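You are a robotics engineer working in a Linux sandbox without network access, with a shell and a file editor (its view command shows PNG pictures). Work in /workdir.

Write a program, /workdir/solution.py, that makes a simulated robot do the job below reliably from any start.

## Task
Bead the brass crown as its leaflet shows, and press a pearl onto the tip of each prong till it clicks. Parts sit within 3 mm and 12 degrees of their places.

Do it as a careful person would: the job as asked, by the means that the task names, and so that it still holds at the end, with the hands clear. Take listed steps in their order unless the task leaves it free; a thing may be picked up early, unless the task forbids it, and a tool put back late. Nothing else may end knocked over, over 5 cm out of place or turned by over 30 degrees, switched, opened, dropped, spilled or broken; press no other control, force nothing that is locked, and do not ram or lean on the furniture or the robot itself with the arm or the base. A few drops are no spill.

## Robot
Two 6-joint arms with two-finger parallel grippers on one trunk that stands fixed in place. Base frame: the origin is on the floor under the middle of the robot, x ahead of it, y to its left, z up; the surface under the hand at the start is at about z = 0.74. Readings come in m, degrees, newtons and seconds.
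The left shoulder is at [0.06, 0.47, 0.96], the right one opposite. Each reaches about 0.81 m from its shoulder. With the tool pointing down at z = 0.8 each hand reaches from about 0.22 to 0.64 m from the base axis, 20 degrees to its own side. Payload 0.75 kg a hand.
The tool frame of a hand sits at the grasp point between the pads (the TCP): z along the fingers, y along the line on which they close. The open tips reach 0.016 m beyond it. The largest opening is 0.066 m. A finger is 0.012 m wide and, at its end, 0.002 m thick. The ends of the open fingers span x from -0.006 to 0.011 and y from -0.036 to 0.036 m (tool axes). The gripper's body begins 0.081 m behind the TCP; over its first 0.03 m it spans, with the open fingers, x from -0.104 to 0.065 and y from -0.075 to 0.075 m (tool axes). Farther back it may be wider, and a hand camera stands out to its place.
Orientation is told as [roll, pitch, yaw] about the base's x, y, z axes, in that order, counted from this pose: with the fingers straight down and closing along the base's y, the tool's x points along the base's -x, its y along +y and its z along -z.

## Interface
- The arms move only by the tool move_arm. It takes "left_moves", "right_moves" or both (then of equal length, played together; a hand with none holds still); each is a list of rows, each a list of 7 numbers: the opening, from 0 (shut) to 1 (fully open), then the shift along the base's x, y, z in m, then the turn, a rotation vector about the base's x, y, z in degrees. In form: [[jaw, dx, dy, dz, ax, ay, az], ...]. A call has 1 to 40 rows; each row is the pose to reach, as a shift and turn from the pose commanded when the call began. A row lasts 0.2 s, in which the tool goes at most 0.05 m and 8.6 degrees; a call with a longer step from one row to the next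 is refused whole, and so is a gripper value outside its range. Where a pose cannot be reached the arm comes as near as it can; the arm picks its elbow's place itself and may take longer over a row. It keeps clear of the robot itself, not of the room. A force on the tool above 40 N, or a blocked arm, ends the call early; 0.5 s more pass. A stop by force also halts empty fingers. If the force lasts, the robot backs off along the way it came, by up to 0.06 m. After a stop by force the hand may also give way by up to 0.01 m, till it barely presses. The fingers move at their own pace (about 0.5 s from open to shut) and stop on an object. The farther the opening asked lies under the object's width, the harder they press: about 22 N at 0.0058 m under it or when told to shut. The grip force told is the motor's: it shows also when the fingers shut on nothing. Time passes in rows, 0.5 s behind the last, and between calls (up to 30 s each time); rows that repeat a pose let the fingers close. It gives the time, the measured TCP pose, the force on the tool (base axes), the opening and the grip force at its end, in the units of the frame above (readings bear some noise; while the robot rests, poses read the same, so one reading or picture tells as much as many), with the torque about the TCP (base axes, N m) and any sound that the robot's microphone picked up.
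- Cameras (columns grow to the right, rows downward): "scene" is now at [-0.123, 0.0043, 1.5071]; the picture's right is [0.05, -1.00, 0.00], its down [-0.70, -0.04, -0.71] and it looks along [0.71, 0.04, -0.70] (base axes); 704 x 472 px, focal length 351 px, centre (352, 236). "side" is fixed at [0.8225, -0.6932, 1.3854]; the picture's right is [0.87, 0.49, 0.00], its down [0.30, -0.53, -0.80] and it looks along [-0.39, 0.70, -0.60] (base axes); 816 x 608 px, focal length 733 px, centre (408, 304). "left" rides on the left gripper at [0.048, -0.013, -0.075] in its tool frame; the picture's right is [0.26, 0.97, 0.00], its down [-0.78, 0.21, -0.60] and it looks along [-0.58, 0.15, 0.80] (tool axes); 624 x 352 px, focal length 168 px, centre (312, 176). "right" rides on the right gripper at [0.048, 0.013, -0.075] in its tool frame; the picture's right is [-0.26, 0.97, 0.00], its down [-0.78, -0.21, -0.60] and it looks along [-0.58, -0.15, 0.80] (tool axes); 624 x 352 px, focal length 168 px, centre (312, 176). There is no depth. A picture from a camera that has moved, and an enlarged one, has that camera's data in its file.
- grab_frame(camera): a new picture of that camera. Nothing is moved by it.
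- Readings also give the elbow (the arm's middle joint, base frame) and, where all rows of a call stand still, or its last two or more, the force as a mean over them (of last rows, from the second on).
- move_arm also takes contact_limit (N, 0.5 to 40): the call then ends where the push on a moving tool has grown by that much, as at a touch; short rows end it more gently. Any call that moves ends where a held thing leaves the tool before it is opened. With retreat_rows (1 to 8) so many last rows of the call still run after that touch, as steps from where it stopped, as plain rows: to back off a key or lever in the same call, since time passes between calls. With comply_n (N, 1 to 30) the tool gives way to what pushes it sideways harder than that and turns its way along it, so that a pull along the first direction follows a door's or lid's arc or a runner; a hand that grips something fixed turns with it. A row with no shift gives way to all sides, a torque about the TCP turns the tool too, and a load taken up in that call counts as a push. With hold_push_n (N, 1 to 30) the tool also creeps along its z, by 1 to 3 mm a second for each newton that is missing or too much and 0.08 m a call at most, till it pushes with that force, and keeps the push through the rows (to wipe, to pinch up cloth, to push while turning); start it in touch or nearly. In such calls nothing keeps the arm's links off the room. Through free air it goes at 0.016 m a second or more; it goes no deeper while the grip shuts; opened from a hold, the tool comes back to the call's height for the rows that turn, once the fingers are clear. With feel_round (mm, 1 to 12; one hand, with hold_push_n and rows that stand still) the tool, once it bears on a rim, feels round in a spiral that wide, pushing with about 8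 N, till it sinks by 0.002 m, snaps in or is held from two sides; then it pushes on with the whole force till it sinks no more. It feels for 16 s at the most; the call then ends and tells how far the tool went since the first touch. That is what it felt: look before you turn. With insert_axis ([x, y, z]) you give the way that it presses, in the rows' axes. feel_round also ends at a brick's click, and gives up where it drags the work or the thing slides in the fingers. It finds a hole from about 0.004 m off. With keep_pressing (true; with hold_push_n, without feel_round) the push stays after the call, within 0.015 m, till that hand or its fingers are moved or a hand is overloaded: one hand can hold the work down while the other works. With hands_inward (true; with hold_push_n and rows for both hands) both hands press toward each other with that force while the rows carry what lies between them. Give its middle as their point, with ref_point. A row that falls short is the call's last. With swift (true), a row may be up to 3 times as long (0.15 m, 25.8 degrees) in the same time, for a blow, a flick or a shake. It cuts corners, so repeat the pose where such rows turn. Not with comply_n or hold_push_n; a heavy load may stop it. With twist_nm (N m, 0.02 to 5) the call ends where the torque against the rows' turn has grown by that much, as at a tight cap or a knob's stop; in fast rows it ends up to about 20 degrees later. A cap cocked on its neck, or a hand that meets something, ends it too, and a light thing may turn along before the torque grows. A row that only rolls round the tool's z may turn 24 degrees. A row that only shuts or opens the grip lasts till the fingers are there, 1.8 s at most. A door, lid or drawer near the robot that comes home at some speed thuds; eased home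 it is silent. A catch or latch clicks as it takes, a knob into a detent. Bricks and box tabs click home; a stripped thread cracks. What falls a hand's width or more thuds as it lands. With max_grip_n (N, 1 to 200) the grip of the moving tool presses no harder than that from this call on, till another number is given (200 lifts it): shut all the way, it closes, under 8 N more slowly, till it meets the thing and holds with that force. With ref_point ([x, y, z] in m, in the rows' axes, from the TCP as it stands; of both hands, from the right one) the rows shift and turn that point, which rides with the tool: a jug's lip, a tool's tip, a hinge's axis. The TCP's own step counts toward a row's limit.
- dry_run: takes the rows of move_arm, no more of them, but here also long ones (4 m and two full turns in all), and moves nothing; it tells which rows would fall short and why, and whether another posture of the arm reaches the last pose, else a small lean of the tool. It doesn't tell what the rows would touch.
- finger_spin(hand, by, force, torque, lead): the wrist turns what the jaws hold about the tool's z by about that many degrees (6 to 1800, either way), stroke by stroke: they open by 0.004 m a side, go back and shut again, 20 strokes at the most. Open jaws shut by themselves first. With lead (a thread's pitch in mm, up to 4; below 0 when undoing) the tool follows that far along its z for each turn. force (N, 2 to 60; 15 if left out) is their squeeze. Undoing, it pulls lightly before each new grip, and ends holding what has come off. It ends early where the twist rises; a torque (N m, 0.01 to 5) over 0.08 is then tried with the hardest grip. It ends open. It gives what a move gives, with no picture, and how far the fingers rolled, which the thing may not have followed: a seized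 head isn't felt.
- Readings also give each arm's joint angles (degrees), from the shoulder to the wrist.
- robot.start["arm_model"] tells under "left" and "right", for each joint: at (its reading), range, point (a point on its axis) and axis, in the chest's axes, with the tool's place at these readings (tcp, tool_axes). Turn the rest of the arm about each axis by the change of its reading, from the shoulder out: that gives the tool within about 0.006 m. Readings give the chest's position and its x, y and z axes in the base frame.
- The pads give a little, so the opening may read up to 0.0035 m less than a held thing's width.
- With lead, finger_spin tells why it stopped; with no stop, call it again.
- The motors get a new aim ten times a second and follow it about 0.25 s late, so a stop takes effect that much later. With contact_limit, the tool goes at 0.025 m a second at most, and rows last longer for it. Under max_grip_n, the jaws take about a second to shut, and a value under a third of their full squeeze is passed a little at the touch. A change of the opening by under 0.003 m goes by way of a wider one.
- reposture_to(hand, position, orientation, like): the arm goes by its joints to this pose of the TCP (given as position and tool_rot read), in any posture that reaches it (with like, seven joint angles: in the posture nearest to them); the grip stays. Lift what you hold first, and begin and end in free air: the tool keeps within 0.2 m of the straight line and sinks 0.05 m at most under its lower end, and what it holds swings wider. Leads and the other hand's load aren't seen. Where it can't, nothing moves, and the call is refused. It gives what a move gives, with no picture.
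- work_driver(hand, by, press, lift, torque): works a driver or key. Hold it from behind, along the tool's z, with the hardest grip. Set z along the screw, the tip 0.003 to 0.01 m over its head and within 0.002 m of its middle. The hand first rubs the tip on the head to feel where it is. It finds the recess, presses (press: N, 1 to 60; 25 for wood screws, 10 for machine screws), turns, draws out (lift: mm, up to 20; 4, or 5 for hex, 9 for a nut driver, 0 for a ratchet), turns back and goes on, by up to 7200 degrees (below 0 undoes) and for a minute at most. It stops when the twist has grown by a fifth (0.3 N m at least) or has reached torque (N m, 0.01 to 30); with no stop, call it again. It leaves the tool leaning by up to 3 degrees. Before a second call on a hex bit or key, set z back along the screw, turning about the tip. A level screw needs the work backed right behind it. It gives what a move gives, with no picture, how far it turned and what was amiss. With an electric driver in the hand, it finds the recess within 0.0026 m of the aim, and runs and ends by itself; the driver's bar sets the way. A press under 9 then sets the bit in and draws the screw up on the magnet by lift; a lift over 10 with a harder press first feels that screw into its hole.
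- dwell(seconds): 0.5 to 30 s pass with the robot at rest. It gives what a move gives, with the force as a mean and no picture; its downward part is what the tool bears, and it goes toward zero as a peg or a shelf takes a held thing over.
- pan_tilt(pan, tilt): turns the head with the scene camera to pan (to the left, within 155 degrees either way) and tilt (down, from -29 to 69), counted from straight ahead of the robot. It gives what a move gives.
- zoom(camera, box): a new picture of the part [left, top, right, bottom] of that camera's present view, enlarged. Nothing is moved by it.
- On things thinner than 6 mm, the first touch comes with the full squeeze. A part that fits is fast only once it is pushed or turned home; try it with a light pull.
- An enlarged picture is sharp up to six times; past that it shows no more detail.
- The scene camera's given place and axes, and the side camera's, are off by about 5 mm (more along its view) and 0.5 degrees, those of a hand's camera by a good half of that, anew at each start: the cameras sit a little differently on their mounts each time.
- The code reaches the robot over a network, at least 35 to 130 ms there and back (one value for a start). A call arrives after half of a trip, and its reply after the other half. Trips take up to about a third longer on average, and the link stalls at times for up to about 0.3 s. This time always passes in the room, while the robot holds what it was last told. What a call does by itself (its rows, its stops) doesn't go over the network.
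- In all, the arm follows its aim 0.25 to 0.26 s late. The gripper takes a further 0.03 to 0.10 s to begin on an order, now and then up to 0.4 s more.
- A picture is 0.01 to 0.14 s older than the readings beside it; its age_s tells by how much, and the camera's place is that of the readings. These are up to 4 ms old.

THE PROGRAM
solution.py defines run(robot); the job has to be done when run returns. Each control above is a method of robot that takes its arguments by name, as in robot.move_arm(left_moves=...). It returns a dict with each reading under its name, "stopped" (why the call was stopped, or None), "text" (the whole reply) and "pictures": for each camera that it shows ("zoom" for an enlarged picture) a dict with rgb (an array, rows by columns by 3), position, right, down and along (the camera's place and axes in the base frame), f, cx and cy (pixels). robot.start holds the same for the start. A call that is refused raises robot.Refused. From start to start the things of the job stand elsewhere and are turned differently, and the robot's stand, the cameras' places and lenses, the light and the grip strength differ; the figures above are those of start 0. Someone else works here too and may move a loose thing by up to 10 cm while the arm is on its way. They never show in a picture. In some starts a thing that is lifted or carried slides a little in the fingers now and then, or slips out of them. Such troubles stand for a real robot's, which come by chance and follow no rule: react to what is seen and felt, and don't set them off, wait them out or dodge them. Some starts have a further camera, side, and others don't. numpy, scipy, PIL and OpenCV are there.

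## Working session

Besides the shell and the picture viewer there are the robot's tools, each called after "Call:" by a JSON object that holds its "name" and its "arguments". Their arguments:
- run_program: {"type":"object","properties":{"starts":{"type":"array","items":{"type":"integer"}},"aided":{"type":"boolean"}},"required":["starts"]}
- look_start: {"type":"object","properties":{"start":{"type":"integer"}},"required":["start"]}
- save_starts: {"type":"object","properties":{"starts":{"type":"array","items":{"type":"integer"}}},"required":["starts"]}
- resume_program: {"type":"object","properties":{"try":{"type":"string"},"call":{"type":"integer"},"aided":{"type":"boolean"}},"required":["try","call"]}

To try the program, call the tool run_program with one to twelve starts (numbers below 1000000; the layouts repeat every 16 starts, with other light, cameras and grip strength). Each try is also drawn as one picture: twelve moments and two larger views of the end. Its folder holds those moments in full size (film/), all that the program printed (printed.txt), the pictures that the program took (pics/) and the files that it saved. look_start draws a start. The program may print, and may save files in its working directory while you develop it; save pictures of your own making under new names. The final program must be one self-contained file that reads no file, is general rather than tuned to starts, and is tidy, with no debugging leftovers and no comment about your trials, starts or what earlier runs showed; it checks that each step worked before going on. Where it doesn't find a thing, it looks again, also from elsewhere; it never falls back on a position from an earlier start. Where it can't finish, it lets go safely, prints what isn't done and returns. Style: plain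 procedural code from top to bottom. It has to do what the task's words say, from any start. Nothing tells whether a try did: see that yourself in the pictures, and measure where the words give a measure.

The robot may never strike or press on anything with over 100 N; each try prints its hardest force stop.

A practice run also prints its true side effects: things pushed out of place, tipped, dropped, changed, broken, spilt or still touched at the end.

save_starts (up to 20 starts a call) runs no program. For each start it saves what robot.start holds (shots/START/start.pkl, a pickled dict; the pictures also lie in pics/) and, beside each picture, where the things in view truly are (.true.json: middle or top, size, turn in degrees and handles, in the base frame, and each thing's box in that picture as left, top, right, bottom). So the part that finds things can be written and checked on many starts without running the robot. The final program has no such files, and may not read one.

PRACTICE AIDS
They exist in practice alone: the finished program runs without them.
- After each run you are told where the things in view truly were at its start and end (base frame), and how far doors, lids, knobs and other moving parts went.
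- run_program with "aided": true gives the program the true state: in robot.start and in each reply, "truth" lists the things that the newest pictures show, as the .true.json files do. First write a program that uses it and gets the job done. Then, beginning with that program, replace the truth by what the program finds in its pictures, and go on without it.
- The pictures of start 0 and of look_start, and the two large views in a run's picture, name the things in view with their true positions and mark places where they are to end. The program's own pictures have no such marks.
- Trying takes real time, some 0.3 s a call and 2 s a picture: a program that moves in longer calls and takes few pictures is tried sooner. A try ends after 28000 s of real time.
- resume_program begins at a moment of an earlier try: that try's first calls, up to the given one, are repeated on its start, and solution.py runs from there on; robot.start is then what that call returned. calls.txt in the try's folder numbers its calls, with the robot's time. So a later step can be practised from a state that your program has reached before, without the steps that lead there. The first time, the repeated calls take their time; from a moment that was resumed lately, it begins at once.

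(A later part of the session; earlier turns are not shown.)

Call:
{"name": "run_program", "arguments": {"starts": [0,16,53,21,10,26], "aided": true}}

```text
start 0: the program ran to its end; ended at 341 s after 177 calls; force stops 0; side effects: none; picture: runs/059_start0/film.png
truly, at the start (base frame, m): blue crown bead middle [0.414, 0.231, 0.747], turned -51.0 degrees; green crown bead middle [0.465, 0.237, 0.747], turned 153.0 degrees; red crown bead middle [0.388, 0.153, 0.749], turned 123.0 degrees; green crown bead middle [0.602, 0.353, 0.747], turned 108.0 degrees; red crown bead middle [0.435, -0.115, 0.749], turned -16.0 degrees; yellow crown bead middle [0.458, 0.307, 0.745], turned -120.0 degrees; red crown bead middle [0.579, 0.165, 0.756], turned 46.0 degrees; green crown bead middle [0.661, 0.337, 0.747], turned 171.0 degrees; blue crown bead middle [0.457, 0.076, 0.747], turned 129.0 degrees; pearl middle [0.61, -0.303, 0.753], turned -147.0 degrees; pearl middle [0.528, -0.3, 0.753], turned 169.0 degrees; pearl middle [0.426, -0.294, 0.747], turned 79.0 degrees; pearl middle [0.654, -0.236, 0.753], turned -150.0 degrees; pearl middle [0.438, -0.249, 0.747], turned -5.0 degrees; pearl middle [0.427, -0.159, 0.747], turned 171.0 degrees; pearl middle [0.416, -0.381, 0.747], turned 136.0 degrees
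truly, at the end (base frame, m): blue crown bead middle [0.414, 0.231, 0.747], turned -51.0 degrees; green crown bead middle [0.427, 0.209, 0.747], turned 3.0 degrees; red crown bead middle [0.388, 0.153, 0.749], turned 123.0 degrees; green crown bead middle [0.602, 0.353, 0.747], turned 108.0 degrees; red crown bead middle [0.435, -0.115, 0.749], turned -16.0 degrees; yellow crown bead middle [0.458, 0.307, 0.745], turned -120.0 degrees; red crown bead middle [0.578, 0.158, 0.755], turned 50.0 degrees; green crown bead middle [0.661, 0.337, 0.747], turned 171.0 degrees; blue crown bead middle [0.457, 0.076, 0.747], turned 129.0 degrees; pearl middle [0.61, -0.303, 0.753], turned -147.0 degrees; pearl middle [0.528, -0.3, 0.753], turned 169.0 degrees; pearl middle [0.426, -0.294, 0.747], turned 79.0 degrees; pearl middle [0.654, -0.236, 0.753], turned -150.0 degrees; pearl middle [0.438, -0.249, 0.747], turned -5.0 degrees; pearl middle [0.427, -0.159, 0.747], turned 171.0 degrees; pearl middle [0.416, -0.381, 0.747], turned 136.0 degrees
4 1 [0, 0, 0]
wall 870 cpu 89

start 16: the program ran to its end; ended at 890 s after 412 calls; force stops 0; side effects: none; picture: runs/059_start16/film.png
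truly, at the start (base frame, m): blue crown bead middle [0.414, 0.231, 0.747], turned -51.0 degrees; green crown bead middle [0.465, 0.237, 0.747], turned 153.0 degrees; red crown bead middle [0.388, 0.153, 0.749], turned 123.0 degrees; green crown bead middle [0.602, 0.353, 0.747], turned 108.0 degrees; red crown bead middle [0.435, -0.115, 0.749], turned -16.0 degrees; yellow crown bead middle [0.458, 0.307, 0.745], turned -120.0 degrees; red crown bead middle [0.577, 0.165, 0.755], turned 46.0 degrees; green crown bead middle [0.661, 0.337, 0.747], turned 171.0 degrees; blue crown bead middle [0.457, 0.076, 0.747], turned 129.0 degrees; pearl middle [0.61, -0.303, 0.753], turned -147.0 degrees; pearl middle [0.528, -0.3, 0.753], turned 169.0 degrees; pearl middle [0.426, -0.294, 0.747], turned 79.0 degrees; pearl middle [0.654, -0.236, 0.753], turned -150.0 degrees; pearl middle [0.438, -0.249, 0.747], turned -5.0 degrees; pearl middle [0.427, -0.159, 0.747], turned 171.0 degrees; pearl middle [0.416, -0.381, 0.747], turned 136.0 degrees
truly, at the end (base frame, m): blue crown bead middle [0.414, 0.231, 0.747], turned -51.0 degrees; green crown bead middle [0.465, 0.237, 0.747], turned 153.0 degrees; red crown bead middle [0.388, 0.153, 0.749], turned 123.0 degrees; green crown bead middle [0.602, 0.353, 0.747], turned 108.0 degrees; red crown bead middle [0.435, -0.115, 0.749], turned -16.0 degrees; yellow crown bead middle [0.458, 0.307, 0.745], turned -120.0 degrees; red crown bead middle [0.564, 0.184, 0.755], turned 38.0 degrees; green crown bead middle [0.661, 0.337, 0.747], turned 171.0 degrees; blue crown bead middle [0.457, 0.076, 0.747], turned 129.0 degrees; pearl middle [0.61, -0.303, 0.753], turned -147.0 degrees; pearl middle [0.528, -0.3, 0.753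], turned 169.0 degrees; pearl middle [0.426, -0.294, 0.747], turned 79.0 degrees; pearl middle [0.654, -0.236, 0.753], turned -150.0 degrees; pearl middle [0.438, -0.249, 0.747], turned -5.0 degrees; pearl middle [0.427, -0.159, 0.747], turned 171.0 degrees; pearl middle [0.416, -0.381, 0.747], turned 136.0 degrees
9 0 [0, 0, 0]
wall 2261 cpu 173

start 53: the program ran to its end; ended at 501 s after 259 calls; force stops 0; side effects: none; picture: runs/059_start53/film.png
truly, at the start (base frame, m): blue crown bead middle [0.432, 0.099, 0.747], turned 105.0 degrees; green crown bead middle [0.449, -0.008, 0.747], turned 128.0 degrees; red crown bead middle [0.339, 0.136, 0.749], turned -117.0 degrees; green crown bead middle [0.547, 0.389, 0.747], turned 155.0 degrees; red crown bead middle [0.526, 0.256, 0.756], turned 54.0 degrees; yellow crown bead middle [0.446, -0.067, 0.745], turned -53.0 degrees; red crown bead middle [0.599, 0.338, 0.749], turned 74.0 degrees; green crown bead middle [0.439, 0.146, 0.747], turned -96.0 degrees; blue crown bead middle [0.477, 0.357, 0.747], turned -35.0 degrees; pearl middle [0.451, -0.427, 0.747], turned -97.0 degrees; pearl middle [0.525, -0.439, 0.747], turned 62.0 degrees; pearl middle [0.565, -0.431, 0.747], turned 44.0 degrees; pearl middle [0.408, -0.133, 0.747], turned 129.0 degrees; pearl middle [0.349, -0.256, 0.747], turned 147.0 degrees; pearl middle [0.44, -0.186, 0.747], turned -72.0 degrees; pearl middle [0.659, -0.171, 0.747], turned -122.0 degrees
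truly, at the end (base frame, m): blue crown bead middle [0.432, 0.099, 0.747], turned 105.0 degrees; green crown bead middle [0.449, -0.008, 0.747], turned 128.0 degrees; red crown bead middle [0.339, 0.136, 0.749], turned -117.0 degrees; green crown bead middle [0.547, 0.389, 0.747], turned 155.0 degrees; red crown bead middle [0.527, 0.258, 0.755], turned 46.0 degrees; yellow crown bead middle [0.446, -0.067, 0.745], turned -53.0 degrees; red crown bead middle [0.599, 0.338, 0.749], turned 74.0 degrees; green crown bead middle [0.439, 0.146, 0.747], turned -96.0 degrees; blue crown bead middle [0.477, 0.357, 0.747], turned -35.0 degrees; pearl middle [0.451, -0.427, 0.747], turned -97.0 degrees; pearl middle [0.525, -0.439, 0.747], turned 62.0 degrees; pearl middle [0.565, -0.431, 0.747], turned 44.0 degrees; pearl middle [0.408, -0.133, 0.747], turned 129.0 degrees; pearl middle [0.349, -0.256, 0.747], turned 147.0 degrees; pearl middle [0.44, -0.186, 0.747], turned -72.0 degrees; pearl middle [0.659, -0.171, 0.747], turned -122.0 degrees
5 0 [0, 0, 0]
wall 1308 cpu 110

start 21: the program ran to its end; ended at 306 s after 103 calls; force stops 0; side effects: none; picture: runs/059_start21/film.png
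truly, at the start (base frame, m): blue crown bead middle [0.432, 0.099, 0.747], turned 105.0 degrees; green crown bead middle [0.449, -0.008, 0.747], turned 128.0 degrees; red crown bead middle [0.339, 0.136, 0.749], turned -117.0 degrees; green crown bead middle [0.547, 0.389, 0.747], turned 155.0 degrees; red crown bead middle [0.526, 0.256, 0.756], turned 54.0 degrees; yellow crown bead middle [0.446, -0.067, 0.745], turned -53.0 degrees; red crown bead middle [0.599, 0.338, 0.749], turned 74.0 degrees; green crown bead middle [0.439, 0.146, 0.747], turned -96.0 degrees; blue crown bead middle [0.477, 0.357, 0.747], turned -35.0 degrees; pearl middle [0.451, -0.427, 0.747], turned -97.0 degrees; pearl middle [0.525, -0.439, 0.747], turned 62.0 degrees; pearl middle [0.565, -0.431, 0.747], turned 44.0 degrees; pearl middle [0.408, -0.133, 0.747], turned 129.0 degrees; pearl middle [0.349, -0.256, 0.747], turned 147.0 degrees; pearl middle [0.44, -0.186, 0.747], turned -72.0 degrees; pearl middle [0.659, -0.171, 0.747], turned -122.0 degrees
truly, at the end (base frame, m): blue crown bead middle [0.432, 0.099, 0.747], turned 105.0 degrees; green crown bead middle [0.449, -0.008, 0.747], turned 128.0 degrees; red crown bead middle [0.339, 0.136, 0.749], turned -117.0 degrees; green crown bead middle [0.547, 0.389, 0.747], turned 155.0 degrees; red crown bead middle [0.537, 0.25, 0.755], turned 63.0 degrees; yellow crown bead middle [0.446, -0.067, 0.745], turned -53.0 degrees; red crown bead middle [0.599, 0.338, 0.749], turned 74.0 degrees; green crown bead middle [0.439, 0.146, 0.747], turned -96.0 degrees; blue crown bead middle [0.477, 0.357, 0.747], turned -35.0 degrees; pearl middle [0.451, -0.427, 0.747], turned -97.0 degrees; pearl middle [0.525, -0.439, 0.747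], turned 62.0 degrees; pearl middle [0.565, -0.431, 0.747], turned 44.0 degrees; pearl middle [0.408, -0.133, 0.747], turned 129.0 degrees; pearl middle [0.349, -0.256, 0.747], turned 147.0 degrees; pearl middle [0.44, -0.186, 0.747], turned -72.0 degrees; pearl middle [0.659, -0.171, 0.747], turned -122.0 degrees
1 0 [0, 0, 0]
wall 704 cpu 32

start 10: the program ran to its end; ended at 348 s after 164 calls; force stops 0; side effects: none; picture: runs/059_start10/film.png
truly, at the start (base frame, m): blue crown bead middle [0.701, 0.291, 0.747], turned 83.0 degrees; green crown bead middle [0.53, 0.299, 0.753], turned 48.0 degrees; red crown bead middle [0.415, 0.012, 0.749], turned -14.0 degrees; green crown bead middle [0.43, 0.387, 0.747], turned 77.0 degrees; red crown bead middle [0.619, 0.272, 0.756], turned -94.0 degrees; yellow crown bead middle [0.568, 0.446, 0.745], turned 104.0 degrees; red crown bead middle [0.635, 0.449, 0.749], turned -78.0 degrees; green crown bead middle [0.41, 0.051, 0.747], turned 117.0 degrees; blue crown bead middle [0.433, 0.263, 0.747], turned -119.0 degrees; pearl middle [0.572, -0.076, 0.747], turned -66.0 degrees; pearl middle [0.352, -0.129, 0.747], turned 24.0 degrees; pearl middle [0.503, -0.376, 0.747], turned -73.0 degrees; pearl middle [0.583, -0.346, 0.747], turned -137.0 degrees; pearl middle [0.614, -0.211, 0.753], turned -114.0 degrees; pearl middle [0.452, -0.285, 0.747], turned -67.0 degrees; pearl middle [0.525, -0.259, 0.753], turned 11.0 degrees
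truly, at the end (base frame, m): blue crown bead middle [0.701, 0.291, 0.747], turned 83.0 degrees; green crown bead middle [0.512, 0.267, 0.753], turned 58.0 degrees; red crown bead middle [0.415, 0.012, 0.749], turned -14.0 degrees; green crown bead middle [0.43, 0.387, 0.747], turned 77.0 degrees; red crown bead middle [0.613, 0.291, 0.755], turned -110.0 degrees; yellow crown bead middle [0.568, 0.446, 0.745], turned 104.0 degrees; red crown bead middle [0.635, 0.449, 0.749], turned -78.0 degrees; green crown bead middle [0.41, 0.051, 0.747], turned 117.0 degrees; blue crown bead middle [0.433, 0.263, 0.747], turned -119.0 degrees; pearl middle [0.572, -0.076, 0.747], turned -66.0 degrees; pearl middle [0.352, -0.129, 0.747], turned 24.0 degrees; pearl middle [0.503, -0.376, 0.747], turned -73.0 degrees; pearl middle [0.583, -0.346, 0.747], turned -137.0 degrees; pearl middle [0.614, -0.211, 0.753], turned -114.0 degrees; pearl middle [0.452, -0.285, 0.747], turned -67.0 degrees; pearl middle [0.525, -0.259, 0.753], turned 11.0 degrees
3 0 [0, 0, 0]
wall 846 cpu 61

start 26: the program ran to its end; ended at 480 s after 123 calls; force stops 0; side effects: none; picture: runs/059_start26/film.png
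truly, at the start (base frame, m): blue crown bead middle [0.701, 0.291, 0.747], turned 83.0 degrees; green crown bead middle [0.53, 0.299, 0.753], turned 48.0 degrees; red crown bead middle [0.415, 0.012, 0.749], turned -14.0 degrees; green crown bead middle [0.429, 0.387, 0.747], turned 77.0 degrees; red crown bead middle [0.619, 0.272, 0.756], turned -94.0 degrees; yellow crown bead middle [0.567, 0.447, 0.745], turned 105.0 degrees; red crown bead middle [0.635, 0.449, 0.749], turned -78.0 degrees; green crown bead middle [0.41, 0.051, 0.747], turned 117.0 degrees; blue crown bead middle [0.433, 0.263, 0.747], turned -119.0 degrees; pearl middle [0.572, -0.076, 0.747], turned -66.0 degrees; pearl middle [0.352, -0.129, 0.747], turned 24.0 degrees; pearl middle [0.503, -0.376, 0.747], turned -73.0 degrees; pearl middle [0.583, -0.346, 0.747], turned -137.0 degrees; pearl middle [0.614, -0.211, 0.753], turned -114.0 degrees; pearl middle [0.452, -0.285, 0.747], turned -67.0 degrees; pearl middle [0.525, -0.259, 0.753], turned 11.0 degrees
truly, at the end (base frame, m): blue crown bead middle [0.701, 0.291, 0.747], turned 83.0 degrees; green crown bead middle [0.506, 0.318, 0.753], turned 47.0 degrees; red crown bead middle [0.415, 0.012, 0.749], turned -14.0 degrees; green crown bead middle [0.429, 0.387, 0.747], turned 77.0 degrees; red crown bead middle [0.608, 0.287, 0.755], turned -98.0 degrees; yellow crown bead middle [0.567, 0.447, 0.745], turned 105.0 degrees; red crown bead middle [0.635, 0.449, 0.749], turned -78.0 degrees; green crown bead middle [0.41, 0.051, 0.747], turned 117.0 degrees; blue crown bead middle [0.433, 0.263, 0.747], turned -119.0 degrees; pearl middle [0.572, -0.076, 0.747], turned -66.0 degrees; pearl middle [0.352, -0.129, 0.747],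 turned 24.0 degrees; pearl middle [0.503, -0.376, 0.747], turned -73.0 degrees; pearl middle [0.583, -0.346, 0.747], turned -137.0 degrees; pearl middle [0.614, -0.211, 0.753], turned -114.0 degrees; pearl middle [0.452, -0.285, 0.747], turned -67.0 degrees; pearl middle [0.525, -0.259, 0.753], turned 11.0 degrees
1 0 [0, 0, 0]
wall 1105 cpu 36
```

```bash
cd /workdir && cat src/p0_head.py src/p1_arm.py
```

```text
"""Thread the crown's beads onto its prongs and press a pearl onto each tip.

Lengths are in metres and joint angles in degrees. A hand's "toe" is the point midway between
the lowest corners of its two fingertips.
"""
import itertools

import cv2
import numpy as np
from scipy.spatial.transform import Rotation

UP = np.array([0.0, 0.0, 1.0])
TABLE = 0.74
NO_WAY = {"cost": np.inf}

# The leaflet's steps: what goes onto which prong, counted from the robot's left
STEPS = (
    dict(enumerate(("blue", "green", "red", "green", "red", "green", "blue"))),
    {3: "red"},
    {3: "yellow"},
    dict.fromkeys(range(7), "pearl"),
)

# The arms and grippers
SIDES = {"left": 1, "right": -1}
TOOL_DOWN = np.diag([-1.0, 1.0, -1.0])
WRIST_TO_TOOL = np.array([[0.0, 0.0, 1.0], [0.0, 1.0, 0.0], [-1.0, 0.0, 0.0]])
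JOINT_AXES = (2, 1, 1, 0, 1, 0)
LINKS = np.array([[0, 0, 0], [0.05955, 0, 0.3], [0.3, 0, 0], [0, 0, 0], [0, 0, 0], [0.19974, 0, 0]])
JOINT_LOW = np.array([-170, -100, 6, -170, -100, -170])
JOINT_HIGH = np.array([170, 67, 174, 170, 120, 170])
STIFFNESS = np.array([43, 265, 227, 10.4, 37, 10.4])
STOP_SCATTER = np.array([0.08, 0.08, 0.15, 0.2, 0.13])
LEAST_STEP = np.array([0.2, 0.2, 0.4, 0.25, 0.15])
FULL_GAP = 0.066
TOE = np.array([0.0071, 0.0, 0.0159])
FINGER = np.array([[-0.2, 1.5, 0.4], [0, 0, 0], [-9.8, 0, 0], [8.2, 18.4, -39.6], [-28.5, 5.3, -40],
                   [12, 5.3, -40]]) / 1000
FINGER_EDGES = (((0, 0.012, 0.014), (0, 0.0053, 0.008)), ((0, 0.0082, 0.01), (0.0016, 0.0184, 0.028)),
                ((-0.0098, -0.0285, -0.035), (0.0015, 0.0065, 0.01)))
BODY_EDGES = ((0.02, 0.075, -0.091), (0.02, 0.075, -0.12), (-0.04, 0.075, -0.091), (0.04, 0.03, -0.087),
              (0.058, 0.03, -0.087), (0.058, 0.03, -0.115), (-0.111, 0.03, -0.09))
CROWN_TILTS = (34, 38, 42, 46)
TABLE_TILTS = (4, 10, 16, 22, 28, 34, 40, 46)
LIGHT_GRIP, FULL_GRIP = 14, 200

# The crown, in its own axes: x away from the tall prong, z up from the tops of the cups
CUP_HEIGHT = 0.042
RING = 0.076
PRONG_ANGLES = np.radians(180 + 27 * np.arange(-3, 4))
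CUPS = RING * np.c_[np.cos(PRONG_ANGLES), np.sin(PRONG_ANGLES), np.zeros(7)]
PRONG_LENGTHS = np.array([23, 23, 27, 53, 27, 23, 23]) / 1000
LAST_SLIDE = 0.005
STAND_RADIUS, STAND_HEIGHT = 0.097, 0.024

# The trays, in their own axes, and the millimetre grid on which the table is mapped
TRAY_HALF = np.array([0.08, 0.1, 0])
TRAY_FLOOR, TRAY_RIM = 0.006, 0.012
TRAY_PINS = {
    "left": [(x, y, 0) for x in (-0.045, 0, 0.045) for y in (-0.0675, -0.0225, 0.0225, 0.0675)],
    "right": [(0.025 if k % 2 == 0 else -0.025, 0.0225 * k, 0) for k in range(-3, 4)],
}
GRID_X, GRID_Y = np.arange(0.4, 0.8, 0.001), np.arange(-0.6, 0.6, 0.001)

# The parts: their radius at heights above their underside, in millimetres
ROUND_BEAD = ([0, 0.3, 0.9, 1.85, 3.1, 4.6, 6.15, 7.7, 9.25, 10.8, 12.3, 13.55, 14.5, 15.1, 15.4],
              [2.8, 4.06, 5.56, 6.57, 7.19, 7.61, 7.83, 7.88, 7.83, 7.61, 7.19, 6.57, 5.56, 4.06, 2.8])
BIG_BEAD = ([0, 0.39, 1.17, 2.33, 3.9, 5.88, 7.8, 9.73, 11.66, 13.58, 15.56, 17.13, 18.29, 19.07, 19.46],
            [3.79, 5.04, 6.59, 7.77, 8.57, 9.09, 9.33, 9.38, 9.33, 9.09, 8.57, 7.77, 6.59, 5.04, 3.79])
PROFILES = {
    "blue": ROUND_BEAD,
    "green": ROUND_BEAD,
    "purple": ROUND_BEAD,
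    "red": BIG_BEAD,
    "orange": BIG_BEAD,
    "yellow": ([0, 0.22, 0.67, 1.35, 2.25, 3.37, 4.5, 5.6, 6.7, 7.83, 8.95, 9.85, 10.53, 10.98, 11.2],
               [4.3, 5.1, 6.12, 7.0, 7.68, 8.16, 8.38, 8.42, 8.38, 8.16, 7.68, 7.0, 6.12, 5.1, 4.3]),
    "pearl": ([0, 0.92, 2.05, 3.35, 4.78, 6.27, 7.76, 9.2, 10.55, 11.72, 12.68, 13.39, 13.83, 13.98],
              [3.98, 5.14, 6.12, 6.86, 7.31, 7.49, 7.37, 6.96, 6.29, 5.34, 4.21, 2.9, 1.48, 0]),
}

# ---------------------------------------------------------------- geometry

def unit(v):
    return v / np.linalg.norm(v, axis=-1, keepdims=True)


def turn(axis, angle):
    """Rotation by an angle in radians about coordinate axis 0, 1 or 2."""
    i, j = (axis + 1) % 3, (axis + 2) % 3
    matrix = np.eye(3)
    matrix[i, i] = matrix[j, j] = np.cos(angle)
    matrix[j, i] = np.sin(angle)
    matrix[i, j] = -matrix[j, i]
    return matrix


def yaw_of(axes):
    return np.arctan2(axes[1, 0], axes[0, 0])


def spin(vector):
    return Rotation.from_rotvec(vector).as_matrix()


def spin_between(start, end):
    return Rotation.from_matrix(end @ start.T).as_rotvec()


def leaning(heading, tilt):
    """Axes of a hand that points down, leaning by tilt toward a compass heading."""
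    return turn(2, np.radians(heading)) @ turn(1, -np.radians(tilt)) @ TOOL_DOWN


def shoulder(arm):
    return np.array([0.06, 0.47 * arm["side"], 0.96])


def bearing(arm, point):
    offset = point - shoulder(arm)
    return np.degrees(np.arctan2(offset[1], offset[0]))


def chain(arm, joints):
    """TCP position, tool axes and Jacobian (per degree) in a posture."""
    signs = np.where(np.array(JOINT_AXES) == 1, 1, -arm["side"])
    angles = np.radians(signs * joints - [0, 0, 90, 0, 0, 0])
    point, axes, pivots, hinges = shoulder(arm), np.eye(3), [], []
    for axis, sign, angle, link in zip(JOINT_AXES, signs, angles, LINKS):
        pivots.append(point)
        hinges.append(sign * axes[:, axis])
        axes = axes @ turn(axis, angle)
        point = point + axes @ link
    jacobian = np.hstack([np.cross(hinges, point - np.array(pivots)), hinges]).T
    return point, axes @ WRIST_TO_TOOL, np.radians(jacobian)


def hand_pose(arm, joints):
    """Where the toe is, and the hand's axes, after calibration."""
    point, axes, _ = chain(arm, joints)
    return point + axes @ arm["toe"], axes @ arm["twist"]


def posture(arm, toe, axes):
    """Joint angles that give the hand this pose, or None where it is out of reach."""
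    tool = axes @ arm["twist"].T
    wrist = toe - tool @ (arm["toe"] + LINKS[5, 0] * UP) - shoulder(arm)
    out, span = np.hypot(*wrist[:2]), np.linalg.norm(wrist)
    upper, fore = np.linalg.norm(LINKS[1]), LINKS[2, 0]
    if not 0.15 < span < upper + fore - 0.008:
        return None
    rise = np.arctan2(wrist[2], out) + np.arccos((upper**2 + span**2 - fore**2) / (2 * upper * span))
    lift = np.arctan2(LINKS[1, 2], LINKS[1, 0]) - rise
    droop = -np.arctan2(wrist[2] - upper * np.sin(rise), out - upper * np.cos(rise))
    swing = np.arctan2(wrist[1], wrist[0])
    rest = (turn(2, swing) @ turn(1, droop)).T @ tool @ WRIST_TO_TOOL.T
    roll = (np.arctan2(rest[1, 0], -rest[2, 0]) + np.pi / 2) % np.pi - np.pi / 2
    rest = turn(0, -roll) @ rest
    pitch = np.arctan2(-rest[2, 0], rest[0, 0])
    twirl = np.arctan2(-rest[1, 2], rest[1, 1])
    side = arm["side"]
    joints = np.degrees([-side * swing, lift, droop - lift + np.pi / 2, -side * roll, pitch, -side * twirl])
    return joints if np.all((joints > JOINT_LOW) & (joints < JOINT_HIGH)) else None


def posture_near(arm, joints, toe, axes):
    """The posture next to the given one that brings the toe to a point, about in these axes."""
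    weights = np.array([1000, 1000, 1000, 60, 60, 60])
    start = joints
    for _ in range(8):
        now, now_axes = hand_pose(arm, joints)
        error = np.r_[toe - now, spin_between(now_axes, axes)] * weights
        rows = np.vstack([chain(arm, joints)[2] * weights[:, None], 0.06 * np.eye(6)])
        joints = joints + np.linalg.lstsq(rows, np.r_[error, 0.06 * (start - joints)], rcond=None)[0]
    return joints


def toe_of(arm):
    return hand_pose(arm, arm["now"])[0]


def shifted(arm, joints, shift):
    toe, axes = hand_pose(arm, joints)
    return posture_near(arm, joints, toe + shift, axes)


# ---------------------------------------------------------------- moving the soft arms

def read_pose(reply, name):
    axes = Rotation.from_euler("xyz", reply[name + "_tool_rot"], degrees=True).as_matrix()
    return np.array(reply[name + "_position"]), axes @ TOOL_DOWN


def take_readings(cell, reply):
    """Store a reply's readings; the coarse joint angles are sharpened by the finer pose."""
    weights = np.r_[[12000] * 3, [1150] * 3]
    for name, arm in cell["arms"].items():
        if name + "_position" not in reply:
            continue
        joints = np.delete(reply[name + "_joint angles"], 2)
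        point, axes = read_pose(reply, name)
        now, now_axes, jacobian = chain(arm, joints)
        error = np.r_[point - now, spin_between(now_axes, axes)] * weights
        rows = np.vstack([jacobian * weights[:, None], 33 * np.eye(6)])
        arm["now"] = joints + np.linalg.lstsq(rows, np.r_[error, np.zeros(6)], rcond=None)[0]
        arm["gap"] = reply[name + "_finger_gap"]
    cell["heard"] += " " + str(reply.get("heard") or "")
    cell["reply"] = reply  #dbg


def lead(arm, joints, way):
    """How far a command must lie off a posture to bear the weight and beat friction one way."""
    point, _, jacobian = chain(arm, joints)
    far = (np.hypot(*(point - shoulder(arm))[:2]) - 0.35) / 0.33
    sag = -np.degrees(jacobian[2]) * [0, 0, 1.17, 1.5, 1.5, 0] + [0, 0.5 + 0.85 * far, 0, 0, 0, 0]
    band = np.array([0.17, 0.5 + 0.5 * far, 0.4, 0.3, 0.2, 0.25])
    return band * way - sag


def anchor(cell, arm, joints):
    """Go to a posture by the joints, so that the arm's command is known exactly again."""
    aim = joints + lead(arm, joints, 0)
    point, axes, _ = chain(arm, aim)
    angles = Rotation.from_matrix(axes @ TOOL_DOWN).as_euler("xyz", degrees=True)
    try:
        take_readings(cell, cell["robot"].reposture_to(
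            hand=arm["name"], position=point.tolist(), orientation=angles.tolist(),
            like=np.insert(aim, 2, 0).tolist()))
        arm["aim"] = aim
    except cell["robot"].Refused:
        say("REFUSED")  #dbg
        arm["aim"] = arm["now"] + lead(arm, arm["now"], 0)


def rows_between(arm, start, end, pace, turning):
    """How many rows lie between two postures, at so many metres and radians to a row."""
    (a, a_axes, _), (b, b_axes, _) = chain(arm, start), chain(arm, end)
    return max(np.linalg.norm(b - a) / pace, np.linalg.norm(spin_between(a_axes, b_axes)) / turning)


def play(cell, arm, aims, jaw=None):
    """Send joint commands as rows. Tells whether all of them were played."""
    arm["jaw"] = arm["jaw"] if jaw is None else jaw
    aims = [aim for a, b in zip([arm["aim"]] + aims, aims)
            for aim in np.linspace(a, b, int(rows_between(arm, a, b, 0.04, 0.12)) + 2)[1:]]
    for first in range(0, len(aims), 40):
        start, start_axes, _ = chain(arm, arm["aim"])
        rows = []
        for aim in aims[first:first + 40]:
            point, axes, _ = chain(arm, aim)
            rows.append(np.r_[arm["jaw"], point - start, np.degrees(spin_between(start_axes, axes))].tolist())
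        before = arm["now"], arm["aim"]  #dbg
        reply = cell["robot"].move_arm(**{arm["name"] + "_moves": rows})
        take_readings(cell, reply)
        arm["aim"] = aim
        note("play", hand=arm["name"], before=before, aims=aims[first:first + 40], now=arm["now"])  #dbg
        if reply["stopped"] or "out of reach" in reply["text"]:
            say("stopped:", reply["stopped"], reply["text"][:300])  #dbg
            anchor(cell, arm, arm["now"])
            return False
    if abs(arm["now"][3] - arm["aim"][3]) > 2.5 + 25 / max(abs(arm["now"][4]), 2):
        say("wrist drift", arm["now"], arm["aim"])  #dbg
        anchor(cell, arm, arm["now"])
    return True


def stretch(arm, start, end, pace):
    """Postures along a smooth joint move, about one pace of the hand apart."""
    length = max(rows_between(arm, start, end, pace, 0.08), np.abs(end - start).max() / 9, abs(end[0] - start[0]) / 2.4)
    steps = np.linspace(0, 1, int(1.15 * length) + 3)
    steps = np.sin(np.pi / 2 * steps)**2
    path = start + np.outer(steps, end - start)
    # The forearm and the hand don't turn against each other while the wrist is straight.
    bent = np.minimum(np.abs(path[1:, 4]), np.abs(path[:-1, 4])).clip(0.01, 8)**2
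    bent = np.r_[0, np.cumsum(bent * np.diff(steps))]
    late = (bent / bent[-1] - steps) * (end[3] - start[3])
    return path + np.outer(late, [0, 0, 0, 1, 0, -1])


def move(cell, arm, goals, jaw=None, pace=0.025):
    """Lead the measured joints through these postures."""
    aims, start = [], arm["now"]
    for goal in goals:
        way = np.sign(goal - start) * (np.abs(goal - start) > 0.02)
        aims += [joints + lead(arm, joints, way) for joints in stretch(arm, start, goal, pace)]
        start = goal
    return play(cell, arm, aims, jaw)


def glide(cell, arm, shift, pace):
    """Shift the hand along a straight line, one pace to a row."""
    count = int(np.linalg.norm(shift) / pace) + 1
    path = [shifted(arm, arm["now"], shift * min(k / count, 1)) for k in range(count + 2)]
    way = np.sign(path[-1] - path[0]) * (np.abs(path[-1] - path[0]) > 0.02)
    return play(cell, arm, [joints + lead(arm, joints, way) for joints in path])


def sway(cell, arm, pivot, axis, angle, force):
    """Turn the hand about an axis to one side, to the other and back, while it presses down."""
    toe, axes = hand_pose(arm, arm["now"])
    joints, aims = arm["now"], []
    for share in np.sin(np.linspace(0, 2 * np.pi, 25))[1:]:
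        turned = spin(np.radians(share * angle) * axis)
        pose = pivot + turned @ (toe - pivot), turned @ axes
        if posture(arm, *pose) is not None:
            step = posture_near(arm, joints, *pose) - joints
            joints = joints + step
            push = np.degrees(np.degrees(chain(arm, joints)[2][2]) * force / STIFFNESS)
            aims.append(joints + lead(arm, joints, np.sign(step) * (np.abs(step) > 0.02)) - push)
    return play(cell, arm, aims)


def set_jaw(cell, arm, jaw, rows=3):
    """Open or shut the fingers while every joint rests in the middle of its friction."""
    return play(cell, arm, [arm["now"] + lead(arm, arm["now"], 0)] * rows, jaw)


def limit_grip(cell, arm, newtons):
    rows = {arm["name"] + "_moves": [[arm["jaw"], 0, 0, 0, 0, 0, 0]]}
    take_readings(cell, cell["robot"].move_arm(max_grip_n=newtons, **rows))


def nudge(arm, error, measure):
    """The joint step that best removes an error of the toe, given how joints stick and scatter."""
    jacobian = chain(arm, arm["now"])[2][:, :5]
    effect = np.vstack([measure @ jacobian[:3], 14 * jacobian[3:]])
    wanted = np.r_[measure @ error, np.zeros(3)]
    best, best_cost = np.zeros(5), wanted @ wanted
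    for used in itertools.product((False, True), repeat=5):
        used = np.array(used)
        if not used.any():
            continue
        step = np.zeros(5)
        step[used] = np.linalg.lstsq(effect[:, used], wanted, rcond=None)[0]
        real = np.sign(step) * np.maximum(np.abs(step), LEAST_STEP)
        cost = np.sum((effect @ real - wanted)**2) + np.sum((effect * STOP_SCATTER * used)**2)
        if cost < best_cost:
            best, best_cost = step, cost
    if not best.any():
        best = np.linalg.lstsq(effect, wanted, rcond=None)[0]
    return np.r_[best, 0]


def settle(cell, arm, toe, directions, slack, tries=8):
    """Nudge the toe to a point till it is within the slack along each of three directions."""
    measure = directions / np.array(slack)[:, None]
    for attempt in range(tries + 1):
        error = toe - hand_pose(arm, arm["now"])[0]
        note("settle", hand=arm["name"], attempt=attempt, error=directions @ error, slack=slack)  #dbg
        if np.abs(measure @ error).max() <= 1:
            return True
        if attempt == tries or not move(cell, arm, [arm["now"] + nudge(arm, error, measure)]):
            return False


def hand_directions(arm):
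    """Rows: level and ahead of the hand, level and along its closing line, and up."""
    across = unit(hand_pose(arm, arm["now"])[1][:, 1] * [1, 1, 0])
    return np.array([np.cross(across, UP), across, UP])
```

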